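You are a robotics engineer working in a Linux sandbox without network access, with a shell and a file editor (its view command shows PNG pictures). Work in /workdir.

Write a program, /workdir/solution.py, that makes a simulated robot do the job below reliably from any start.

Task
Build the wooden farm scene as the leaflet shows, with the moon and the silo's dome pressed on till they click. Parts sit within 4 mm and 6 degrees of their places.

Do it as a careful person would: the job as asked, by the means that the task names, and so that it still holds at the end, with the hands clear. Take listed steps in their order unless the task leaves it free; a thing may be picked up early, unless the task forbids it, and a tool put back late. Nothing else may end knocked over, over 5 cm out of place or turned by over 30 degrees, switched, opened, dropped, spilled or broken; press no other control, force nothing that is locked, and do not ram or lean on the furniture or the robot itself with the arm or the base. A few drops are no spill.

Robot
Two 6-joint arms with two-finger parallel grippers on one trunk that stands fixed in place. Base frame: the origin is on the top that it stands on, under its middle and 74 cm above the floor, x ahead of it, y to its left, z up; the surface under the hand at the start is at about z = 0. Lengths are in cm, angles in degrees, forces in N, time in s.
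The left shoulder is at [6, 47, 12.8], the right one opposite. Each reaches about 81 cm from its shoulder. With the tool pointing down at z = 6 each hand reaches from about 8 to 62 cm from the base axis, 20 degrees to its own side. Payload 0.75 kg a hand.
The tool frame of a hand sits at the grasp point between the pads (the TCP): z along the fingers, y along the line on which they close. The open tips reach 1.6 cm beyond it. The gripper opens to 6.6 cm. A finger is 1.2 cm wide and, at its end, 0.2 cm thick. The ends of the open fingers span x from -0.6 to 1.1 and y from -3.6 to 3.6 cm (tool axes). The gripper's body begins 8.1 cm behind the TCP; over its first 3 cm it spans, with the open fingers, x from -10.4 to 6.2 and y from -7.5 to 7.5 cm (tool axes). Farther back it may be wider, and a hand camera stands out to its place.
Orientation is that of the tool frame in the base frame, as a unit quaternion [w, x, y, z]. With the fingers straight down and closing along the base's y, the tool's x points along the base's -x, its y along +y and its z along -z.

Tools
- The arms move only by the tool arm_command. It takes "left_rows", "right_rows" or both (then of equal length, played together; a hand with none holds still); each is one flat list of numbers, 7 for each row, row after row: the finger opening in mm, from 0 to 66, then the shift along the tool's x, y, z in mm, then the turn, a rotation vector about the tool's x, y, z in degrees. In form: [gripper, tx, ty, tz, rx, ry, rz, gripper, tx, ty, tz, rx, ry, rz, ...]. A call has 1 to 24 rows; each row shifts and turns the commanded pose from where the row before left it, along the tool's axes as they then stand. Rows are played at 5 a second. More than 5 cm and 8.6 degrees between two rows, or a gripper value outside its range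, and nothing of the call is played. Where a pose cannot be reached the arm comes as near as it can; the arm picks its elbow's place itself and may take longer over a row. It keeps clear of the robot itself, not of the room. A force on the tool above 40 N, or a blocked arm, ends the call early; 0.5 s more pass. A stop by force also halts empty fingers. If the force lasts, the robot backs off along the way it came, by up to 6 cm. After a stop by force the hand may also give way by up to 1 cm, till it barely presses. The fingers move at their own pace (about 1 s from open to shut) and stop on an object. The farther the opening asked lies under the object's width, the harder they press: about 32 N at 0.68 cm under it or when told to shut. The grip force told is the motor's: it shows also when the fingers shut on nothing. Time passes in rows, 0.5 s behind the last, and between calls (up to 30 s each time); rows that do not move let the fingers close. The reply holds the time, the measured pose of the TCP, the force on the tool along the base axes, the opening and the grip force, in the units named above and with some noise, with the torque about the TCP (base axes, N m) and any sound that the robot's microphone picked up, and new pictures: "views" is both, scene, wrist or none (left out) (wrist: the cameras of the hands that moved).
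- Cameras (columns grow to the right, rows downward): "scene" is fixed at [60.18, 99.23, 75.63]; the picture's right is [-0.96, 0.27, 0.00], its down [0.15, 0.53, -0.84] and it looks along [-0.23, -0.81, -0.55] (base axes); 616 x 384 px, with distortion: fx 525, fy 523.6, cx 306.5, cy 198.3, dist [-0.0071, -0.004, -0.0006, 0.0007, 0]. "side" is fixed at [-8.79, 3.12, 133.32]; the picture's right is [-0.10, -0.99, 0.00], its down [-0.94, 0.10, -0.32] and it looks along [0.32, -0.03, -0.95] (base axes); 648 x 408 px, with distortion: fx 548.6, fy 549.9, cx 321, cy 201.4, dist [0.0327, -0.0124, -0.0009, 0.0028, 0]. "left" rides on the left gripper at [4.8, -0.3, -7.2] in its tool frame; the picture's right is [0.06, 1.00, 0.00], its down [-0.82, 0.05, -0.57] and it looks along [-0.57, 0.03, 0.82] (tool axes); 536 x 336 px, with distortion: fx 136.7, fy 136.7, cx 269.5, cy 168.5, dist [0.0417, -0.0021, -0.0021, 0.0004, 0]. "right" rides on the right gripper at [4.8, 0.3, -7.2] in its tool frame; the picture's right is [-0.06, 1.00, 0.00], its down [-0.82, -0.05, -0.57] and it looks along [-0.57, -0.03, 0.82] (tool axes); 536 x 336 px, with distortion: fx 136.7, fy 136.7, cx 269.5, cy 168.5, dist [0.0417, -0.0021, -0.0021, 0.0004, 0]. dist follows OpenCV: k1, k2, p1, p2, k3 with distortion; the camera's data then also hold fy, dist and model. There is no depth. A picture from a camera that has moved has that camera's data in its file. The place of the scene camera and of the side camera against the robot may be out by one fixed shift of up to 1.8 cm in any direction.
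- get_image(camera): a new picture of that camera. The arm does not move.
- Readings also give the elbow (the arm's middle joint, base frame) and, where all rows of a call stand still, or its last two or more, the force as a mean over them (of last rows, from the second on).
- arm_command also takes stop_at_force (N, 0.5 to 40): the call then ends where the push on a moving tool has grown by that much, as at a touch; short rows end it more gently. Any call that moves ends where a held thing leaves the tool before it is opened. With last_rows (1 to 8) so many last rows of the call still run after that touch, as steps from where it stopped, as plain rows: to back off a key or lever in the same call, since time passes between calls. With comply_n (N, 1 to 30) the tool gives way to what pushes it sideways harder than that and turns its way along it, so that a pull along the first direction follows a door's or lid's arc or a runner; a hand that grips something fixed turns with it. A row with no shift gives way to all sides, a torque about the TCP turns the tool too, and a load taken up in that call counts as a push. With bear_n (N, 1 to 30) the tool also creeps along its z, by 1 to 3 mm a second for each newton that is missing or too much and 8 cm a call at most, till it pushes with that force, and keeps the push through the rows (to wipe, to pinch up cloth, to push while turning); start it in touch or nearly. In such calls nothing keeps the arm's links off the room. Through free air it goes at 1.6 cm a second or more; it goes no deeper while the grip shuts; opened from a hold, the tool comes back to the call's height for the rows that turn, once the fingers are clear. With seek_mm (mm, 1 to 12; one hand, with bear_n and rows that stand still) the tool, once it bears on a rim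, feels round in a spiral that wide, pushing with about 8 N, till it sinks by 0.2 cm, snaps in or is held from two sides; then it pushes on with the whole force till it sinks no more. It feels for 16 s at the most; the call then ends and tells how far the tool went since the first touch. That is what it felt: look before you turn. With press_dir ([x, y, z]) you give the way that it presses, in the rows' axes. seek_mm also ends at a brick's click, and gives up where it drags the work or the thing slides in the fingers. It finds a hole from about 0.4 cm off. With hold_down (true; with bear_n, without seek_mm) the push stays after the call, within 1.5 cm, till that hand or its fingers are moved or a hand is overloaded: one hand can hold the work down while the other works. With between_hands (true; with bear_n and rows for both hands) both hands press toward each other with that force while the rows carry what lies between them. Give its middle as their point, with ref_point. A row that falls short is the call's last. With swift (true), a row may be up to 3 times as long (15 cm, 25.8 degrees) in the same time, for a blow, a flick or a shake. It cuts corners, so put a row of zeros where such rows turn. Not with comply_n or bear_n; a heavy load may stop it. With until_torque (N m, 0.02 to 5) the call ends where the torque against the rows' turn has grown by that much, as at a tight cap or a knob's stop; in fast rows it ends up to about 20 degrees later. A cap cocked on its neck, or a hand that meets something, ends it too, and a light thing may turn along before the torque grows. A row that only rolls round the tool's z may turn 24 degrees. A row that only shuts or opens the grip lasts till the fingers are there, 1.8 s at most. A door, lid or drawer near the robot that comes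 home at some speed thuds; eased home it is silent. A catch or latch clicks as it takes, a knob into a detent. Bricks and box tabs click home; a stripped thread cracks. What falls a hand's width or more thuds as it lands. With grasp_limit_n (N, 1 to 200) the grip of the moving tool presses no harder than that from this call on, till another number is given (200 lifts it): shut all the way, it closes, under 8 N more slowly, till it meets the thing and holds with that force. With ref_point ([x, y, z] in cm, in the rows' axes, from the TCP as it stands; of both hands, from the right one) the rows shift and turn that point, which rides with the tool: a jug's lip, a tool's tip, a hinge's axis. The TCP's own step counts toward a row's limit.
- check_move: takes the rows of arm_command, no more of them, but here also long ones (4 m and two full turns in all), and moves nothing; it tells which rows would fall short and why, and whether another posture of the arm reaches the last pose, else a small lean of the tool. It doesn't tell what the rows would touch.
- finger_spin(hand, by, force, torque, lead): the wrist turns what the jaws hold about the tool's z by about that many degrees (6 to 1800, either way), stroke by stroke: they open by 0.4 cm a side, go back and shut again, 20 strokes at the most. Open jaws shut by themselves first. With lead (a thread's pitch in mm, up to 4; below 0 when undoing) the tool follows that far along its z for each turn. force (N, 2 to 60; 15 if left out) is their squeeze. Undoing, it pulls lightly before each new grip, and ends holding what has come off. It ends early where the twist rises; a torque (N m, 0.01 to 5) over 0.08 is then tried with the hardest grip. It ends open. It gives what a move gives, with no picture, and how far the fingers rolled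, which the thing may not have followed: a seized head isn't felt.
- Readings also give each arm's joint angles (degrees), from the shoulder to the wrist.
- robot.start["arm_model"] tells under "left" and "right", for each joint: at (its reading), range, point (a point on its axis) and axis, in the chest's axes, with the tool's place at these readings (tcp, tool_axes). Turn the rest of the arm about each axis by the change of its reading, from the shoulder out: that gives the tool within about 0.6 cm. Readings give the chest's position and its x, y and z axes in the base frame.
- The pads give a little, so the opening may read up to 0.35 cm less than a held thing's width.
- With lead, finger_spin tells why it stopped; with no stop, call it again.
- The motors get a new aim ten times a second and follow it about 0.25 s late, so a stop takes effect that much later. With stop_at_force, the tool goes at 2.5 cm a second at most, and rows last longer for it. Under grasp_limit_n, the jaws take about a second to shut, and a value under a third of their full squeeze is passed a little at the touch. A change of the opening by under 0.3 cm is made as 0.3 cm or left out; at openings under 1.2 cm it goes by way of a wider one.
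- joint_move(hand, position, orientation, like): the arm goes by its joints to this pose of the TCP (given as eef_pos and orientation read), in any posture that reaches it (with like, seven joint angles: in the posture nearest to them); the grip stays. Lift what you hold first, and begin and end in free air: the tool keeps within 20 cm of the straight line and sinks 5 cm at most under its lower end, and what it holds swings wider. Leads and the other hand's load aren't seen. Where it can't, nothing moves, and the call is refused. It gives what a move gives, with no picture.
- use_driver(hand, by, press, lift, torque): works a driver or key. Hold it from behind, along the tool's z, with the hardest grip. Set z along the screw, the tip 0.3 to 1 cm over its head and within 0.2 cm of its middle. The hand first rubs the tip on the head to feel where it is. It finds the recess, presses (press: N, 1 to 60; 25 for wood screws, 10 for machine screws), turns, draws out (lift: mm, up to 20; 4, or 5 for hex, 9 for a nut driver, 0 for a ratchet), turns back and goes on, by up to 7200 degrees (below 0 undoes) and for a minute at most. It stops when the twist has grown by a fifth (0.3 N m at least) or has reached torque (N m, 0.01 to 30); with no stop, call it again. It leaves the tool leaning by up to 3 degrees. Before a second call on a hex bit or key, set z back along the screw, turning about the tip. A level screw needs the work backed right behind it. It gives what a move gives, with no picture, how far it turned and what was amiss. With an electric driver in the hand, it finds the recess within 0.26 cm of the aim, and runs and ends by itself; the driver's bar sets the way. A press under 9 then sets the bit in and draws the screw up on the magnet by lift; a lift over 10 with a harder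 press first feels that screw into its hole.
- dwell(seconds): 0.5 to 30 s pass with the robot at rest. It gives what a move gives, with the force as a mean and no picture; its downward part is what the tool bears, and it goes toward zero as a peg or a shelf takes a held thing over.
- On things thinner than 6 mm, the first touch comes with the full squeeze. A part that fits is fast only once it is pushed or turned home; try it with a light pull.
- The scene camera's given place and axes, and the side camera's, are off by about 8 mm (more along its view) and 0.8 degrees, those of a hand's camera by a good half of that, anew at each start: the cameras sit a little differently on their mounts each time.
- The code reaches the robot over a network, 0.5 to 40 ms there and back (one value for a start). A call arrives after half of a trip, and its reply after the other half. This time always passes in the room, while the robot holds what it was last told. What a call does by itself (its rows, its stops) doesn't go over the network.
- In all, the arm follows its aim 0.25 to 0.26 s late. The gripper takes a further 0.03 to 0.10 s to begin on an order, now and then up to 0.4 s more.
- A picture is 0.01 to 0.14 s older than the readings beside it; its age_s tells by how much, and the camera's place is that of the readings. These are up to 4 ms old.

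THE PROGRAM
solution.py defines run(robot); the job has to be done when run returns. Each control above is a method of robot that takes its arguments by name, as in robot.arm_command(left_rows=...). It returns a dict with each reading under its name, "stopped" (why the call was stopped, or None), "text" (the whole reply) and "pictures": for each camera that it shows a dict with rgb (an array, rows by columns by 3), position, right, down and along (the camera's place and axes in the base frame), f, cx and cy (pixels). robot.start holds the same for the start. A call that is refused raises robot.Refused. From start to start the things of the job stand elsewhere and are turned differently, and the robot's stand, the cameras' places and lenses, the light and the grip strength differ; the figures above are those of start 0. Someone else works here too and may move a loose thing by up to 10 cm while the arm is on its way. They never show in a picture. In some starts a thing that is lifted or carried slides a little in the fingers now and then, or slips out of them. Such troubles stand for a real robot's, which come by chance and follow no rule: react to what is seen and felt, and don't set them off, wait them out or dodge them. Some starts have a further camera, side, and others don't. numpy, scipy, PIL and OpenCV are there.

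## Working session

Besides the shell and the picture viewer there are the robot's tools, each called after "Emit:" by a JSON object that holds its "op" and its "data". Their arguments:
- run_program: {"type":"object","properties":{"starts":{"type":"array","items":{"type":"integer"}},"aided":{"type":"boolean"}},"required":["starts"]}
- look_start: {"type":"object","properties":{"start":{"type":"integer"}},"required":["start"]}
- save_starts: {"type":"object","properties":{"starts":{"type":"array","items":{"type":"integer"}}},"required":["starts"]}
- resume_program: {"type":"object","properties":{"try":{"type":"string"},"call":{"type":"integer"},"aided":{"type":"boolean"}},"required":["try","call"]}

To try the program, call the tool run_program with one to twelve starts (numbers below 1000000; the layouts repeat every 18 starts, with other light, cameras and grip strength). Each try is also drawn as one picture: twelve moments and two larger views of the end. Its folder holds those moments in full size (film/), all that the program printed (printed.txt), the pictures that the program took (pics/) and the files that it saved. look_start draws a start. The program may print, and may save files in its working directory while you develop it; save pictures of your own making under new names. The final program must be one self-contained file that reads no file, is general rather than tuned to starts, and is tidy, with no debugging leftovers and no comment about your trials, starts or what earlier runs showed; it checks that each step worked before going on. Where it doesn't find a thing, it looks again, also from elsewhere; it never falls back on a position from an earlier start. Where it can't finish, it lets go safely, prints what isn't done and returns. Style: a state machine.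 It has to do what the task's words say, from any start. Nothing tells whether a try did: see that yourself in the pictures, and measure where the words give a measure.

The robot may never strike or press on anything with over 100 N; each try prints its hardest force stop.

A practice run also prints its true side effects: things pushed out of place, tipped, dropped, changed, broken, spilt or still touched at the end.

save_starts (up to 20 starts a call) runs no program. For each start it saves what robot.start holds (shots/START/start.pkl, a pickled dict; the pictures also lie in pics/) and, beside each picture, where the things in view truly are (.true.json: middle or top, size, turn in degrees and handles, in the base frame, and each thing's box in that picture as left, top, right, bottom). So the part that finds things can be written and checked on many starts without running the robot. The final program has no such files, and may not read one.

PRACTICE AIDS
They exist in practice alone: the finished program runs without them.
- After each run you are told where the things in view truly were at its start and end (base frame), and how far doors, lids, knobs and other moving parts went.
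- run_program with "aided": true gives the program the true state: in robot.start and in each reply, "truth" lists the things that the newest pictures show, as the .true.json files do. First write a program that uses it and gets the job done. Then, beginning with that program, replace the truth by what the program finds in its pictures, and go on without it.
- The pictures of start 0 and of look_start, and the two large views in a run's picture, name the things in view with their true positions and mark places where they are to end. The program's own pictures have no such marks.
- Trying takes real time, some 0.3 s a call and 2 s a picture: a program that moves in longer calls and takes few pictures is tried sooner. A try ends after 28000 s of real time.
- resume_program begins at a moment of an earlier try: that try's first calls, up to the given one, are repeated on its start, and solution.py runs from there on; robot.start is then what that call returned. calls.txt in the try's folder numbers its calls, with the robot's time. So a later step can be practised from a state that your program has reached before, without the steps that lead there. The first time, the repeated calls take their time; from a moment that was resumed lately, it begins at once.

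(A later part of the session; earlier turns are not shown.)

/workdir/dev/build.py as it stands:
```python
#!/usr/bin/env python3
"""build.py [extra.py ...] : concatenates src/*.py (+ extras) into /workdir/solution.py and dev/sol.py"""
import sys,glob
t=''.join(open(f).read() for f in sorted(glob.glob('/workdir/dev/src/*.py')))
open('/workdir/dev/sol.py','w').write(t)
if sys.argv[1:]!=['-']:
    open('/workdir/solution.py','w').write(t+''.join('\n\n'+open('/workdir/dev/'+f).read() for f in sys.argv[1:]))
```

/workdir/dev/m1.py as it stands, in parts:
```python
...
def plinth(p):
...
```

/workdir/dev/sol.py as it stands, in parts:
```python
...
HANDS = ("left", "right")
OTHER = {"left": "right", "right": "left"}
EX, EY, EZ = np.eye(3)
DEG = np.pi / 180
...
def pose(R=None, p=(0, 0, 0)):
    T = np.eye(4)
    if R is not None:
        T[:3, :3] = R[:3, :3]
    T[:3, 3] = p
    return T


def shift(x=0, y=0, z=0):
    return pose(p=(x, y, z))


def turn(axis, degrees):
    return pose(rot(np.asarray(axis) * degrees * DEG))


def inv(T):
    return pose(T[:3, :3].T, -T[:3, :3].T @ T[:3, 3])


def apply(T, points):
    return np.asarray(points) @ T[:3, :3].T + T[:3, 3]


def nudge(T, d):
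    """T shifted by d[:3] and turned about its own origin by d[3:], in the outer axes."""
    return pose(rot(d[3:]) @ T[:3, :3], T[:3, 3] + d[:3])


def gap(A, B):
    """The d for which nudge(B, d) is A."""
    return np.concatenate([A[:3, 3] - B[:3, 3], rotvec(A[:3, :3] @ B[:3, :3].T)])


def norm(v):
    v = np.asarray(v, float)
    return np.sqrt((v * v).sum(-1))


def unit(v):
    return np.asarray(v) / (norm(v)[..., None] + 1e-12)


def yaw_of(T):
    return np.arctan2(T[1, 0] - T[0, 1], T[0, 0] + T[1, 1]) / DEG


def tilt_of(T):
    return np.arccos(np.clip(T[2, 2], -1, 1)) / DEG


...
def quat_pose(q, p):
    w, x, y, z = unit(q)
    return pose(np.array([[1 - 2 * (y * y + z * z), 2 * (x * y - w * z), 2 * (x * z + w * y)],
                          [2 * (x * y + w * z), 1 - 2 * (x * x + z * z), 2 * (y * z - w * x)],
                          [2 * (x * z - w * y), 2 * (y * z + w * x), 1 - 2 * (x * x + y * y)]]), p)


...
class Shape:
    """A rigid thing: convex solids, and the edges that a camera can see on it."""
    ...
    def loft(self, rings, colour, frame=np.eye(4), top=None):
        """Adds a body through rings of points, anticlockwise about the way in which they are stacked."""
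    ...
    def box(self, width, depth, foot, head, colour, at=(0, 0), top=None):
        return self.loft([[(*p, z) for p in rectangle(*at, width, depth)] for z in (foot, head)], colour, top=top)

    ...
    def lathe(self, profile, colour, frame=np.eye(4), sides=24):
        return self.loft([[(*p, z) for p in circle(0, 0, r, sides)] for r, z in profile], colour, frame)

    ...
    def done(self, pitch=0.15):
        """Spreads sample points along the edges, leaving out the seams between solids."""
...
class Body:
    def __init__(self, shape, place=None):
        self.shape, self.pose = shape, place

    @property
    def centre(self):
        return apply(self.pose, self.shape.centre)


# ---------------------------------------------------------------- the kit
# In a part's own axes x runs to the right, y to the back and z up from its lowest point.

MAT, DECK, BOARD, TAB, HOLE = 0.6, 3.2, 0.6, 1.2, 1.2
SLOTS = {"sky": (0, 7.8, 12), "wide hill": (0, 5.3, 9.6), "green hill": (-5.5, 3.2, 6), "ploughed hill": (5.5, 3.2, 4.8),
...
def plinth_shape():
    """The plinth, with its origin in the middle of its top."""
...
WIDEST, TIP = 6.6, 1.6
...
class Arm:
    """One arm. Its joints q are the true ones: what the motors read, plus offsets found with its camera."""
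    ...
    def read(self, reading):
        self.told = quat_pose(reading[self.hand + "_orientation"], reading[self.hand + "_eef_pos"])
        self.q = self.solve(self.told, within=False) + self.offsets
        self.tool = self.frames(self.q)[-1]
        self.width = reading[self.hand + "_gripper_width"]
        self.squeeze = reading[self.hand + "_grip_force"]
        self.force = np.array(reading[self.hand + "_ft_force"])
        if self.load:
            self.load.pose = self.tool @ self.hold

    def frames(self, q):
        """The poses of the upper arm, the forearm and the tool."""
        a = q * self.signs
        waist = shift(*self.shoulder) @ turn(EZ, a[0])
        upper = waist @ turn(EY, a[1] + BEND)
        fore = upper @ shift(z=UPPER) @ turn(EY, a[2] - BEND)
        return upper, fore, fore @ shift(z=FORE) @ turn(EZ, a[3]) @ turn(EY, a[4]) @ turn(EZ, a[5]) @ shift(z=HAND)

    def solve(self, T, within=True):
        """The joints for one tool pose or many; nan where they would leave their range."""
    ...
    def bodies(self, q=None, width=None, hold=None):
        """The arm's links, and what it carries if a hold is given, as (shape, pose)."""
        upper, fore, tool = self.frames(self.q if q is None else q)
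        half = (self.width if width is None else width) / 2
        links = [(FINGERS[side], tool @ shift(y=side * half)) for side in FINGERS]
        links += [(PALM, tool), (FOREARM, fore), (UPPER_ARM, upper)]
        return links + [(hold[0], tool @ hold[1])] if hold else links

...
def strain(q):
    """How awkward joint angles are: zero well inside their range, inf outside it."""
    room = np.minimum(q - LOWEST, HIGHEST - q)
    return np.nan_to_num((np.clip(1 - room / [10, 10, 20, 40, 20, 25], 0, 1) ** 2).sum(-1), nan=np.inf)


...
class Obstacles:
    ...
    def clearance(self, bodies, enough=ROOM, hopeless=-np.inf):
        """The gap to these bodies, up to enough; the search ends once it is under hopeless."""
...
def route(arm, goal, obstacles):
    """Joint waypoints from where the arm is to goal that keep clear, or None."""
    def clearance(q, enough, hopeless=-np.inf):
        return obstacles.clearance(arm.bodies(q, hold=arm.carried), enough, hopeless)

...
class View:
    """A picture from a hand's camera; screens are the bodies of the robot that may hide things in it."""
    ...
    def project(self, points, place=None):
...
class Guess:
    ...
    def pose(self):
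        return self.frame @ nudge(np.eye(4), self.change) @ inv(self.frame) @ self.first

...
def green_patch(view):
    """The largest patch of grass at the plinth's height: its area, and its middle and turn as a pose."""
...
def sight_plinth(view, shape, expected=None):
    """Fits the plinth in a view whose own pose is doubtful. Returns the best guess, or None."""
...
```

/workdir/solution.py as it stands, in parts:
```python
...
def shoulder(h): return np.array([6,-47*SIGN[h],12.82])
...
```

```bash
cd /workdir/dev/src && cat > e_rig.py <<'E'


# ---------------------------------------------------------------- moving and looking

class Setback(Exception):
    """A step did not work; the job may try it again."""


def camera_pose(picture):
    u, _, v = np.linalg.svd(np.array([picture["right"], picture["down"], picture["along"]]).T)
    return pose(u @ v, picture["position"])


def heading(azimuth, slant):
    """A direction that leans by slant from straight down toward azimuth."""
    return turn(EZ, azimuth)[:3, :3] @ turn(EY, -slant)[:3, :3] @ -EZ


SIGHT = turn(EY, -10)
GAZES = np.array([turn(EZ, azimuth) @ turn(EY, 180 - slant) @ turn(EZ, roll) for slant in (0, 15, 30, 42, 54, 66, 78, 90)
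                  for azimuth in range(0, 360, 15 if slant > 20 else 45 if slant else 360) for roll in range(0, 360, 20)])


class Rig:
    """The two arms, their cameras and the ways to move them. surroundings() lists what stands about."""

    def __init__(self, robot, surroundings):
        self.robot, self.surroundings = robot, surroundings
        self.arms = {hand: Arm(hand, robot.start) for hand in HANDS}
        self.heard = ""
        for hand, arm in self.arms.items():
            arm.mount = arm.given_mount = inv(arm.told) @ camera_pose(robot.start["pictures"][hand])
            arm.tint = np.zeros(3)

    def other(self, arm):
        return self.arms[OTHER[arm.hand]]

    def obstacles(self, arm):
        other = self.other(arm)
        return Obstacles(self.surroundings() + other.bodies(hold=other.carried))

    def command(self, arm, rows, **options):
        """Plays rows; tells whether all of them were played as given."""
        reply = self.robot.arm_command(**{arm.hand + "_rows": [float(v) for row in rows for v in row]}, **options)
        self.heard += reply["text"]
        for each in self.arms.values():
            each.read(reply)
        whole = not (reply["stopped"] or "out of reach" in reply["text"] or "bear_n" in options)
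        if not whole:
            arm.aim = arm.q - arm.offsets
        return whole

    def play(self, arm, aims, pace=3.5, rest=1, **options):
        """Leads the motors through these aims, with at most pace cm to a row."""
        rows, passed = [], []
        for start, end in zip([arm.aim] + aims, aims):
            count, excess = 0, 1.1
            while excess > 1:
                count = int(count * excess) + 1
                joints = np.linspace(start, end, count + 1)
                poses = [arm.frames(q)[-1] for q in joints]
                steps = np.array([gap(inv(a) @ b, np.eye(4)) for a, b in zip(poses, poses[1:])])
                excess = max(norm(steps[:, :3]).max(), norm(steps[:, 3:]).max() / (2.3 * DEG), np.abs(end - start).max() / count / 3) / pace
            rows += [[10 * arm.opening, *(10 * step[:3]), *(step[3:] / DEG)] for step in steps]
            passed += list(joints[1:])
        rows += [[10 * arm.opening, 0, 0, 0, 0, 0, 0]] * rest
        passed += [passed[-1] if passed else arm.aim] * rest
        for k in range(0, len(rows), 24):
            arm.aim = passed[:k + 24][-1]
            if not self.command(arm, rows[k:k + 24], **options):
                return False
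        return True

    def grip(self, arm, opening, **options):
        arm.opening = float(np.clip(opening, 0, WIDEST))
        self.play(arm, [], rest=2, **options)

    def travel(self, arm, goal):
        """Takes the arm through free air to these joints; tells whether there was a way."""
        path = route(arm, goal, self.obstacles(arm))
        if path is None:
            return False
        lead = arm.aim - arm.q
        if not self.play(arm, [q + lead for q in path], rest=3):
            raise Setback(f"the {arm.hand} arm was stopped on its way")
        return True

    def park(self, arm):
        if np.abs(arm.q - PARKED).max() > 6 and not self.travel(arm, PARKED):
            raise Setback(f"the {arm.hand} arm has no way out")

    def view(self, arm, picture=None):
        picture = picture or self.robot.get_image(camera=arm.hand)["pictures"][arm.hand]
        screens = arm.bodies()[:2] + self.other(arm).bodies()
        return View(picture, arm.tool @ arm.mount, screens, arm.tint)

    def face(self, arm, target, way, distance, roll=None, shown=None, also=(), room=3.0):
        """Brings the camera to where it sees target from about this way and distance; tells whether it could.

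        shown(eye) may give the share of the subject that is in sight; also are further bodies to keep clear of.
        """
        ranges = np.repeat([1, 1.25, 1.6], len(GAZES))
        tools = np.tile(GAZES @ inv(SIGHT), (3, 1, 1))
        sights = np.tile(GAZES[:, :3, 2], (3, 1))
        eyes = target - sights * distance * ranges[:, None]
        tools[:, :3, 3] = eyes - tools[:, :3, :3] @ arm.mount[:3, 3]
        joints = arm.solve(tools)
        cost = strain(joints) + 2 * np.log(ranges) + 3 * norm(sights - unit(way)) ** 2 + norm(joints - arm.q) / 400
        if roll is not None:
            cost += ((joints[:, 5] - roll) / 60) ** 2
        other = self.other(arm)
        obstacles = Obstacles(self.surroundings() + other.bodies(hold=other.carried) + list(also))
        options, seen = [], {}
        for k in np.argsort(cost):
            if not np.isfinite(cost[k]) or (len(options) >= 4 and cost[k] > sorted(options)[3][0]):
                break
            key = tuple(eyes[k].round())
            if key not in seen:
                seen[key] = shown(eyes[k]) if shown else 1
            if seen[key] > 0.2 and obstacles.clearance(arm.bodies(joints[k], hold=arm.carried), room, room) >= room:
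                options.append((cost[k] + 4 * (1 - seen[key]), k))
        return any(self.travel(arm, joints[k]) for _, k in sorted(options)[:4])


PARKED = np.array([15.0, -38, 118, 0, 85, 0])


def calibrate(arms, sightings, plinth):
    """Finds the joint offsets, the camera mounts and the plinth's pose that fit all sightings (arm, read joints, edges).

    Returns the plinth's pose and each sighting's typical miss in pixels.
    """
    spread = np.array(([3] * 6 + [0.4] * 3 + [0.5 * DEG] * 3) * 2 + [10, 10, 0.1, 0.1 * DEG, 0.1 * DEG, 20 * DEG])
    level = shift(*plinth[:2, 3], DECK) @ turn(EZ, yaw_of(plinth))

    def misses(x):
        x = x * spread
        for arm, own in zip(arms, x[:24].reshape(2, 12)):
            arm.offsets, arm.mount = own[:6], nudge(arm.given_mount, own[6:])
        place = nudge(level, x[24:])
        return [((e.view.project(apply(place, e.own), arm.frames(read + arm.offsets)[-1] @ arm.mount) - e.at) * e.across).sum(1) - e.miss
                for arm, read, e in sightings]

    weights = np.concatenate([np.sqrt(e.weight * (np.abs(e.left) < 0.8)) for _, _, e in sightings])
    x = least_squares(lambda x: np.concatenate([np.concatenate(misses(x)) * weights, x]), np.zeros(30), method="lm", ftol=1e-4).x
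    return nudge(level, (x * spread)[24:]), np.array([np.median(np.abs(miss)) for miss in misses(x)])
E
python3 - <<'E'
s=open('c_arm.py').read()
s=s.replace('''        self.told = quat_pose(reading[self.hand + "_orientation"], reading[self.hand + "_eef_pos"])
        self.q = self.solve(self.told, within=False) + self.offsets
        self.tool = self.frames(self.q)[-1]
''','''        self.told = quat_pose(reading[self.hand + "_orientation"], reading[self.hand + "_eef_pos"])
        self.motors = self.solve(self.told, within=False)
''')
s=s.replace('''    def frames(self, q):''','''    @property
    def q(self):
        return self.motors + self.offsets

    @property
    def tool(self):
        return self.frames(self.q)[-1]

    def frames(self, q):''')
open('c_arm.py','w').write(s)
s=open('e_rig.py').read().replace("arm.aim = arm.q - arm.offsets","arm.aim = arm.motors"); open('e_rig.py','w').write(s)
E
cd ..; cat > d1.py <<'E'
import pickle, time
np.set_printoptions(suppress=True, linewidth=200)
def run(robot):
    world=[(Shape().box(120,200,-5,0,'table').done(50),np.eye(4)),(Shape().lathe([(7,0),(7,70)],'black',sides=8).done(50),np.eye(4)),
           (Shape().box(40,200,0,30,'table',(80,0)).done(50),np.eye(4))]
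    lid=[(Shape().box(60,90,0,17,'table',(45,0)).done(50),np.eye(4))]
    rig=Rig(robot,lambda:world+lid); sh=plinth_shape(); LOG=[]; MOV=[]
    cmd=rig.command
    def command(arm,rows,**o):
        q0=arm.motors; r=cmd(arm,rows,**o); MOV.append((arm.hand,q0,arm.aim,arm.motors,len(rows),arm.force,r)); return r
    rig.command=command
    def view(arm,tag):
        r=robot.get_image(camera=arm.hand); p=r['pictures'][arm.hand]; v=rig.view(arm,p)
        LOG.append(dict(tag=tag,hand=arm.hand,pic=p,truth=r.get('truth'),motors={h:a.motors for h,a in rig.arms.items()},width={h:a.width for h,a in rig.arms.items()})); return v
    arms=list(rig.arms.values()); S=[]
    P=max((green_patch(rig.view(a,robot.start['pictures'][a.hand])) for a in arms),key=lambda r:r[0])[1]
    def shots(arm,specs):
        nonlocal P
        rig.park(rig.other(arm))
        out=np.arctan2(*(P[:2,3]-arm.shoulder[:2])[::-1])/DEG
        for az,sl,d,roll in specs:
            t=time.process_time()
            if not rig.face(arm,P[:3,3],heading(out+az,sl),d,roll): print('no way'); continue
            g=sight_plinth(view(arm,'cal'),sh,P if S else None)
            if g is None: print('not seen'); continue
            S.append((arm,arm.motors,g.edges[0])); P,m=calibrate(arms,S,P if len(S)>1 else g.pose)
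            print(arm.hand,arm.q.round(0),round(g.quality,2),m.max().round(2),P[:3,3].round(2),round(yaw_of(P),1),round(time.process_time()-t,1))
    try:
        for a in arms: shots(a,[(0,15,31,0),(70,35,34,80),(-70,35,34,-80),(0,45,38,20)])
        T={}
        for l in LOG+[dict(truth=robot.start['truth'])]:
            for t in l['truth']: T[t['name']]=t
        W=shift(*T['wide hill']['centre'][:2])@turn(EZ,T['wide hill']['yaw'])
        lid[:]=[(Shape().box(60,90,0,10,'table',(45,0)).done(50),np.eye(4)),(Shape().box(22,2,0,16.5,'navy',(0,7.5)).done(50),W),
                (Shape().loft([[(x,13,0),(x,30,0),(x,28.5,27)] for x in (0,54)],'white').done(50),W)]
        world.pop()
        for a in arms[::-1]: shots(a,[(0,0,20,-100),(90,40,22,0),(-90,40,22,0),(0,30,21,120)])
        print(calibrate(arms,S,P)[1].round(2))
        for a in arms: print(a.offsets.round(2),(gap(a.mount,a.given_mount)*[1,1,1,57,57,57]).round(2))
        print(P[:3,3].round(2),yaw_of(P),tilt_of(P),T['farm plinth']['centre'])
        L,R=arms
        for tg,az,sl,d in [((0,-5),0,40,32),((0,-12),-40,45,24),((0,2),0,30,26)]:
            if rig.face(L,apply(W,(*tg,3)),heading(az,sl),d): view(L,'rack')
        if rig.face(L,apply(W,(22,6,2)),heading(-40,25),24): view(L,'survey')
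        rig.park(L)
        for tg,az,sl,d in [((30,6),30,25,26),((42,-6),20,15,27),((52,-22),90,10,27),((60,-6),0,15,27),((57,10),0,30,27),((44,6),30,30,26)]:
            if rig.face(R,apply(W,(*tg,2)),heading(az,sl),d): view(R,'survey')
        for tg,az,sl,d in [((50,-20),140,40,21),((50,-12),40,45,22),((56,3),-30,45,22),((54,3),60,45,22)]:
            if rig.face(R,apply(W,(*tg,2)),heading(az,sl),d): view(R,'near')
    finally:
        pickle.dump(dict(log=LOG,mov=MOV,P=P,cal={a.hand:(a.offsets,a.mount) for a in arms},start={k:v for k,v in robot.start.items() if k!='pictures'}),open('log.pkl','wb'))
E
python3 build.py d1.py
```

```text
(no output)
```

Emit:
{"op": "run_program", "data": {"starts": [18], "aided": true}}

```text
start 18: the program ran to its end; ended at 126 s after 65 calls; force stops 0; side effects: none; picture: runs/007_start18/film.png
truly, at the start (base frame, cm): farm plinth middle [30.0, -2.0, 2.5], turned -90.0 degrees; night sky panel middle [46.6, 25.0, 8.4], turned -90.0 degrees; wide hill middle [39.5, 25.0, 5.3], turned -90.0 degrees; dark green hill middle [33.0, 31.5, 3.7], turned -90.0 degrees; ploughed hill middle [33.0, 18.5, 3.4], turned -90.0 degrees; picket fence middle [26.5, 31.0, 2.6], turned -90.0 degrees; picket fence middle [26.5, 20.0, 2.6], turned -90.0 degrees; wooden cow middle [20.0, 25.4, 3.0], turned -90.0 degrees; tall fir middle [46.6, -12.7, 5.0], turned 48.0 degrees; short fir middle [42.6, -41.9, 4.0], turned 111.0 degrees; short fir middle [33.8, -35.8, 4.0], turned 10.0 degrees; autumn tree middle [52.7, -31.8, 1.1], turned 115.0 degrees; wooden barn middle [44.3, -1.8, 2.8], turned -126.0 degrees; barn roof middle [28.0, -22.0, 2.1], turned -90.0 degrees; wooden house middle [41.1, -24.8, 3.0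], turned -169.0 degrees; house roof middle [22.0, -30.6, 2.1], turned -144.0 degrees
truly, at the end (base frame, cm): farm plinth middle [30.0, -2.0, 2.5], turned -90.0 degrees; night sky panel middle [46.6, 25.0, 8.4], turned -90.0 degrees; wide hill middle [39.5, 25.0, 5.3], turned -90.0 degrees; dark green hill middle [33.0, 31.5, 3.7], turned -90.0 degrees; ploughed hill middle [33.0, 18.5, 3.4], turned -90.0 degrees; picket fence middle [26.5, 31.0, 2.6], turned -90.0 degrees; picket fence middle [26.5, 20.0, 2.6], turned -90.0 degrees; wooden cow middle [20.0, 25.4, 3.0], turned -90.0 degrees; tall fir middle [46.6, -12.7, 5.0], turned 48.0 degrees; short fir middle [42.6, -41.9, 4.0], turned 111.0 degrees; short fir middle [33.8, -35.8, 4.0], turned 10.0 degrees; autumn tree middle [52.7, -31.8, 1.1], turned 115.0 degrees; wooden barn middle [44.3, -1.8, 2.8], turned -126.0 degrees; barn roof middle [28.0, -22.0, 2.1], turned -90.0 degrees; wooden house middle [41.1, -24.8, 3.0], turned -169.0 degrees; house roof middle [22.0, -30.6, 2.1], turned -144.0 degrees
left [52.  9. 67.  9. 87. 15.] 0.81 0.09 [31.91 -1.17  3.2 ] -86.3 0.3
left [ 76.  13.  65. -15.  88.  76.] 0.8 0.13 [31.19 -1.15  3.2 ] -89.0 0.2
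left [ 49.   8.  76.  15.  79. -94.] 0.82 0.12 [30.86 -0.99  3.2 ] -88.6 0.2
left [ 59. -19. 106.   4.  60.  17.] 0.74 0.15 [30.86 -1.06  3.21] -89.0 0.2
right [62.  1. 85.  2. 75.  2.] 0.85 0.15 [28.8  -2.07  3.2 ] -91.4 0.3
right [27. 12. 81. 40. 88. 85.] 0.83 0.15 [29.65 -1.65  3.24] -90.6 0.3
right [ 88. -10. 106. -34.  64. -86.] 0.83 0.15 [29.75 -1.6   3.24] -90.7 0.4
right [ 59. -26. 112.   5.  61.  15.] 0.74 0.15 [29.72 -1.63  3.25] -90.6 0.3
right [ 69.  32.  57.  -9.  90. -91.] 0.89 0.15 [29.6  -1.71  3.29] -90.6 0.4
right [ 47.  30.  63.  23.  88. -36.] 0.89 0.15 [29.57 -1.73  3.31] -90.6 0.5
right [ 79.  32.  58. -26.  93.  20.] 0.82 0.18 [29.62 -1.72  3.29] -90.3 0.5
right [ 58.  10.  94.   7.  59. 110.] 0.85 0.18 [29.6  -1.72  3.34] -90.4 0.5
left [  72.   34.   55.  -11.   89. -107.] 0.87 0.18 [29.57 -1.71  3.34] -90.4 0.6
left [ 77.  34.  55. -22.  87.  24.] 0.8 0.18 [29.55 -1.71  3.34] -90.3 0.7
left [ 48.  39.  46.  26.  94. -12.] 0.83 0.18 [29.54 -1.7   3.33] -90.4 0.7
left [ 60.  15.  88.   6.  60. 111.] 0.88 0.18 [29.54 -1.7   3.35] -90.4 0.8
[0.1  0.14 0.1  0.16 0.18 0.12 0.15 0.13 0.11 0.11 0.17 0.15 0.13 0.15 0.12 0.11]
[ 1.58  0.3  -0.24 -4.73  1.34 -4.21] [ 0.48 -0.26  0.11  0.06 -0.24  0.15]
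[-0.77 -0.27 -0.75  3.19  1.89 -1.44] [-0.68  0.14 -0.23 -0.2  -0.11 -0.07]
[29.54 -1.7   3.35] -90.38776638847851 0.17954715520787257 [30.0, -2.0, 2.5]
```

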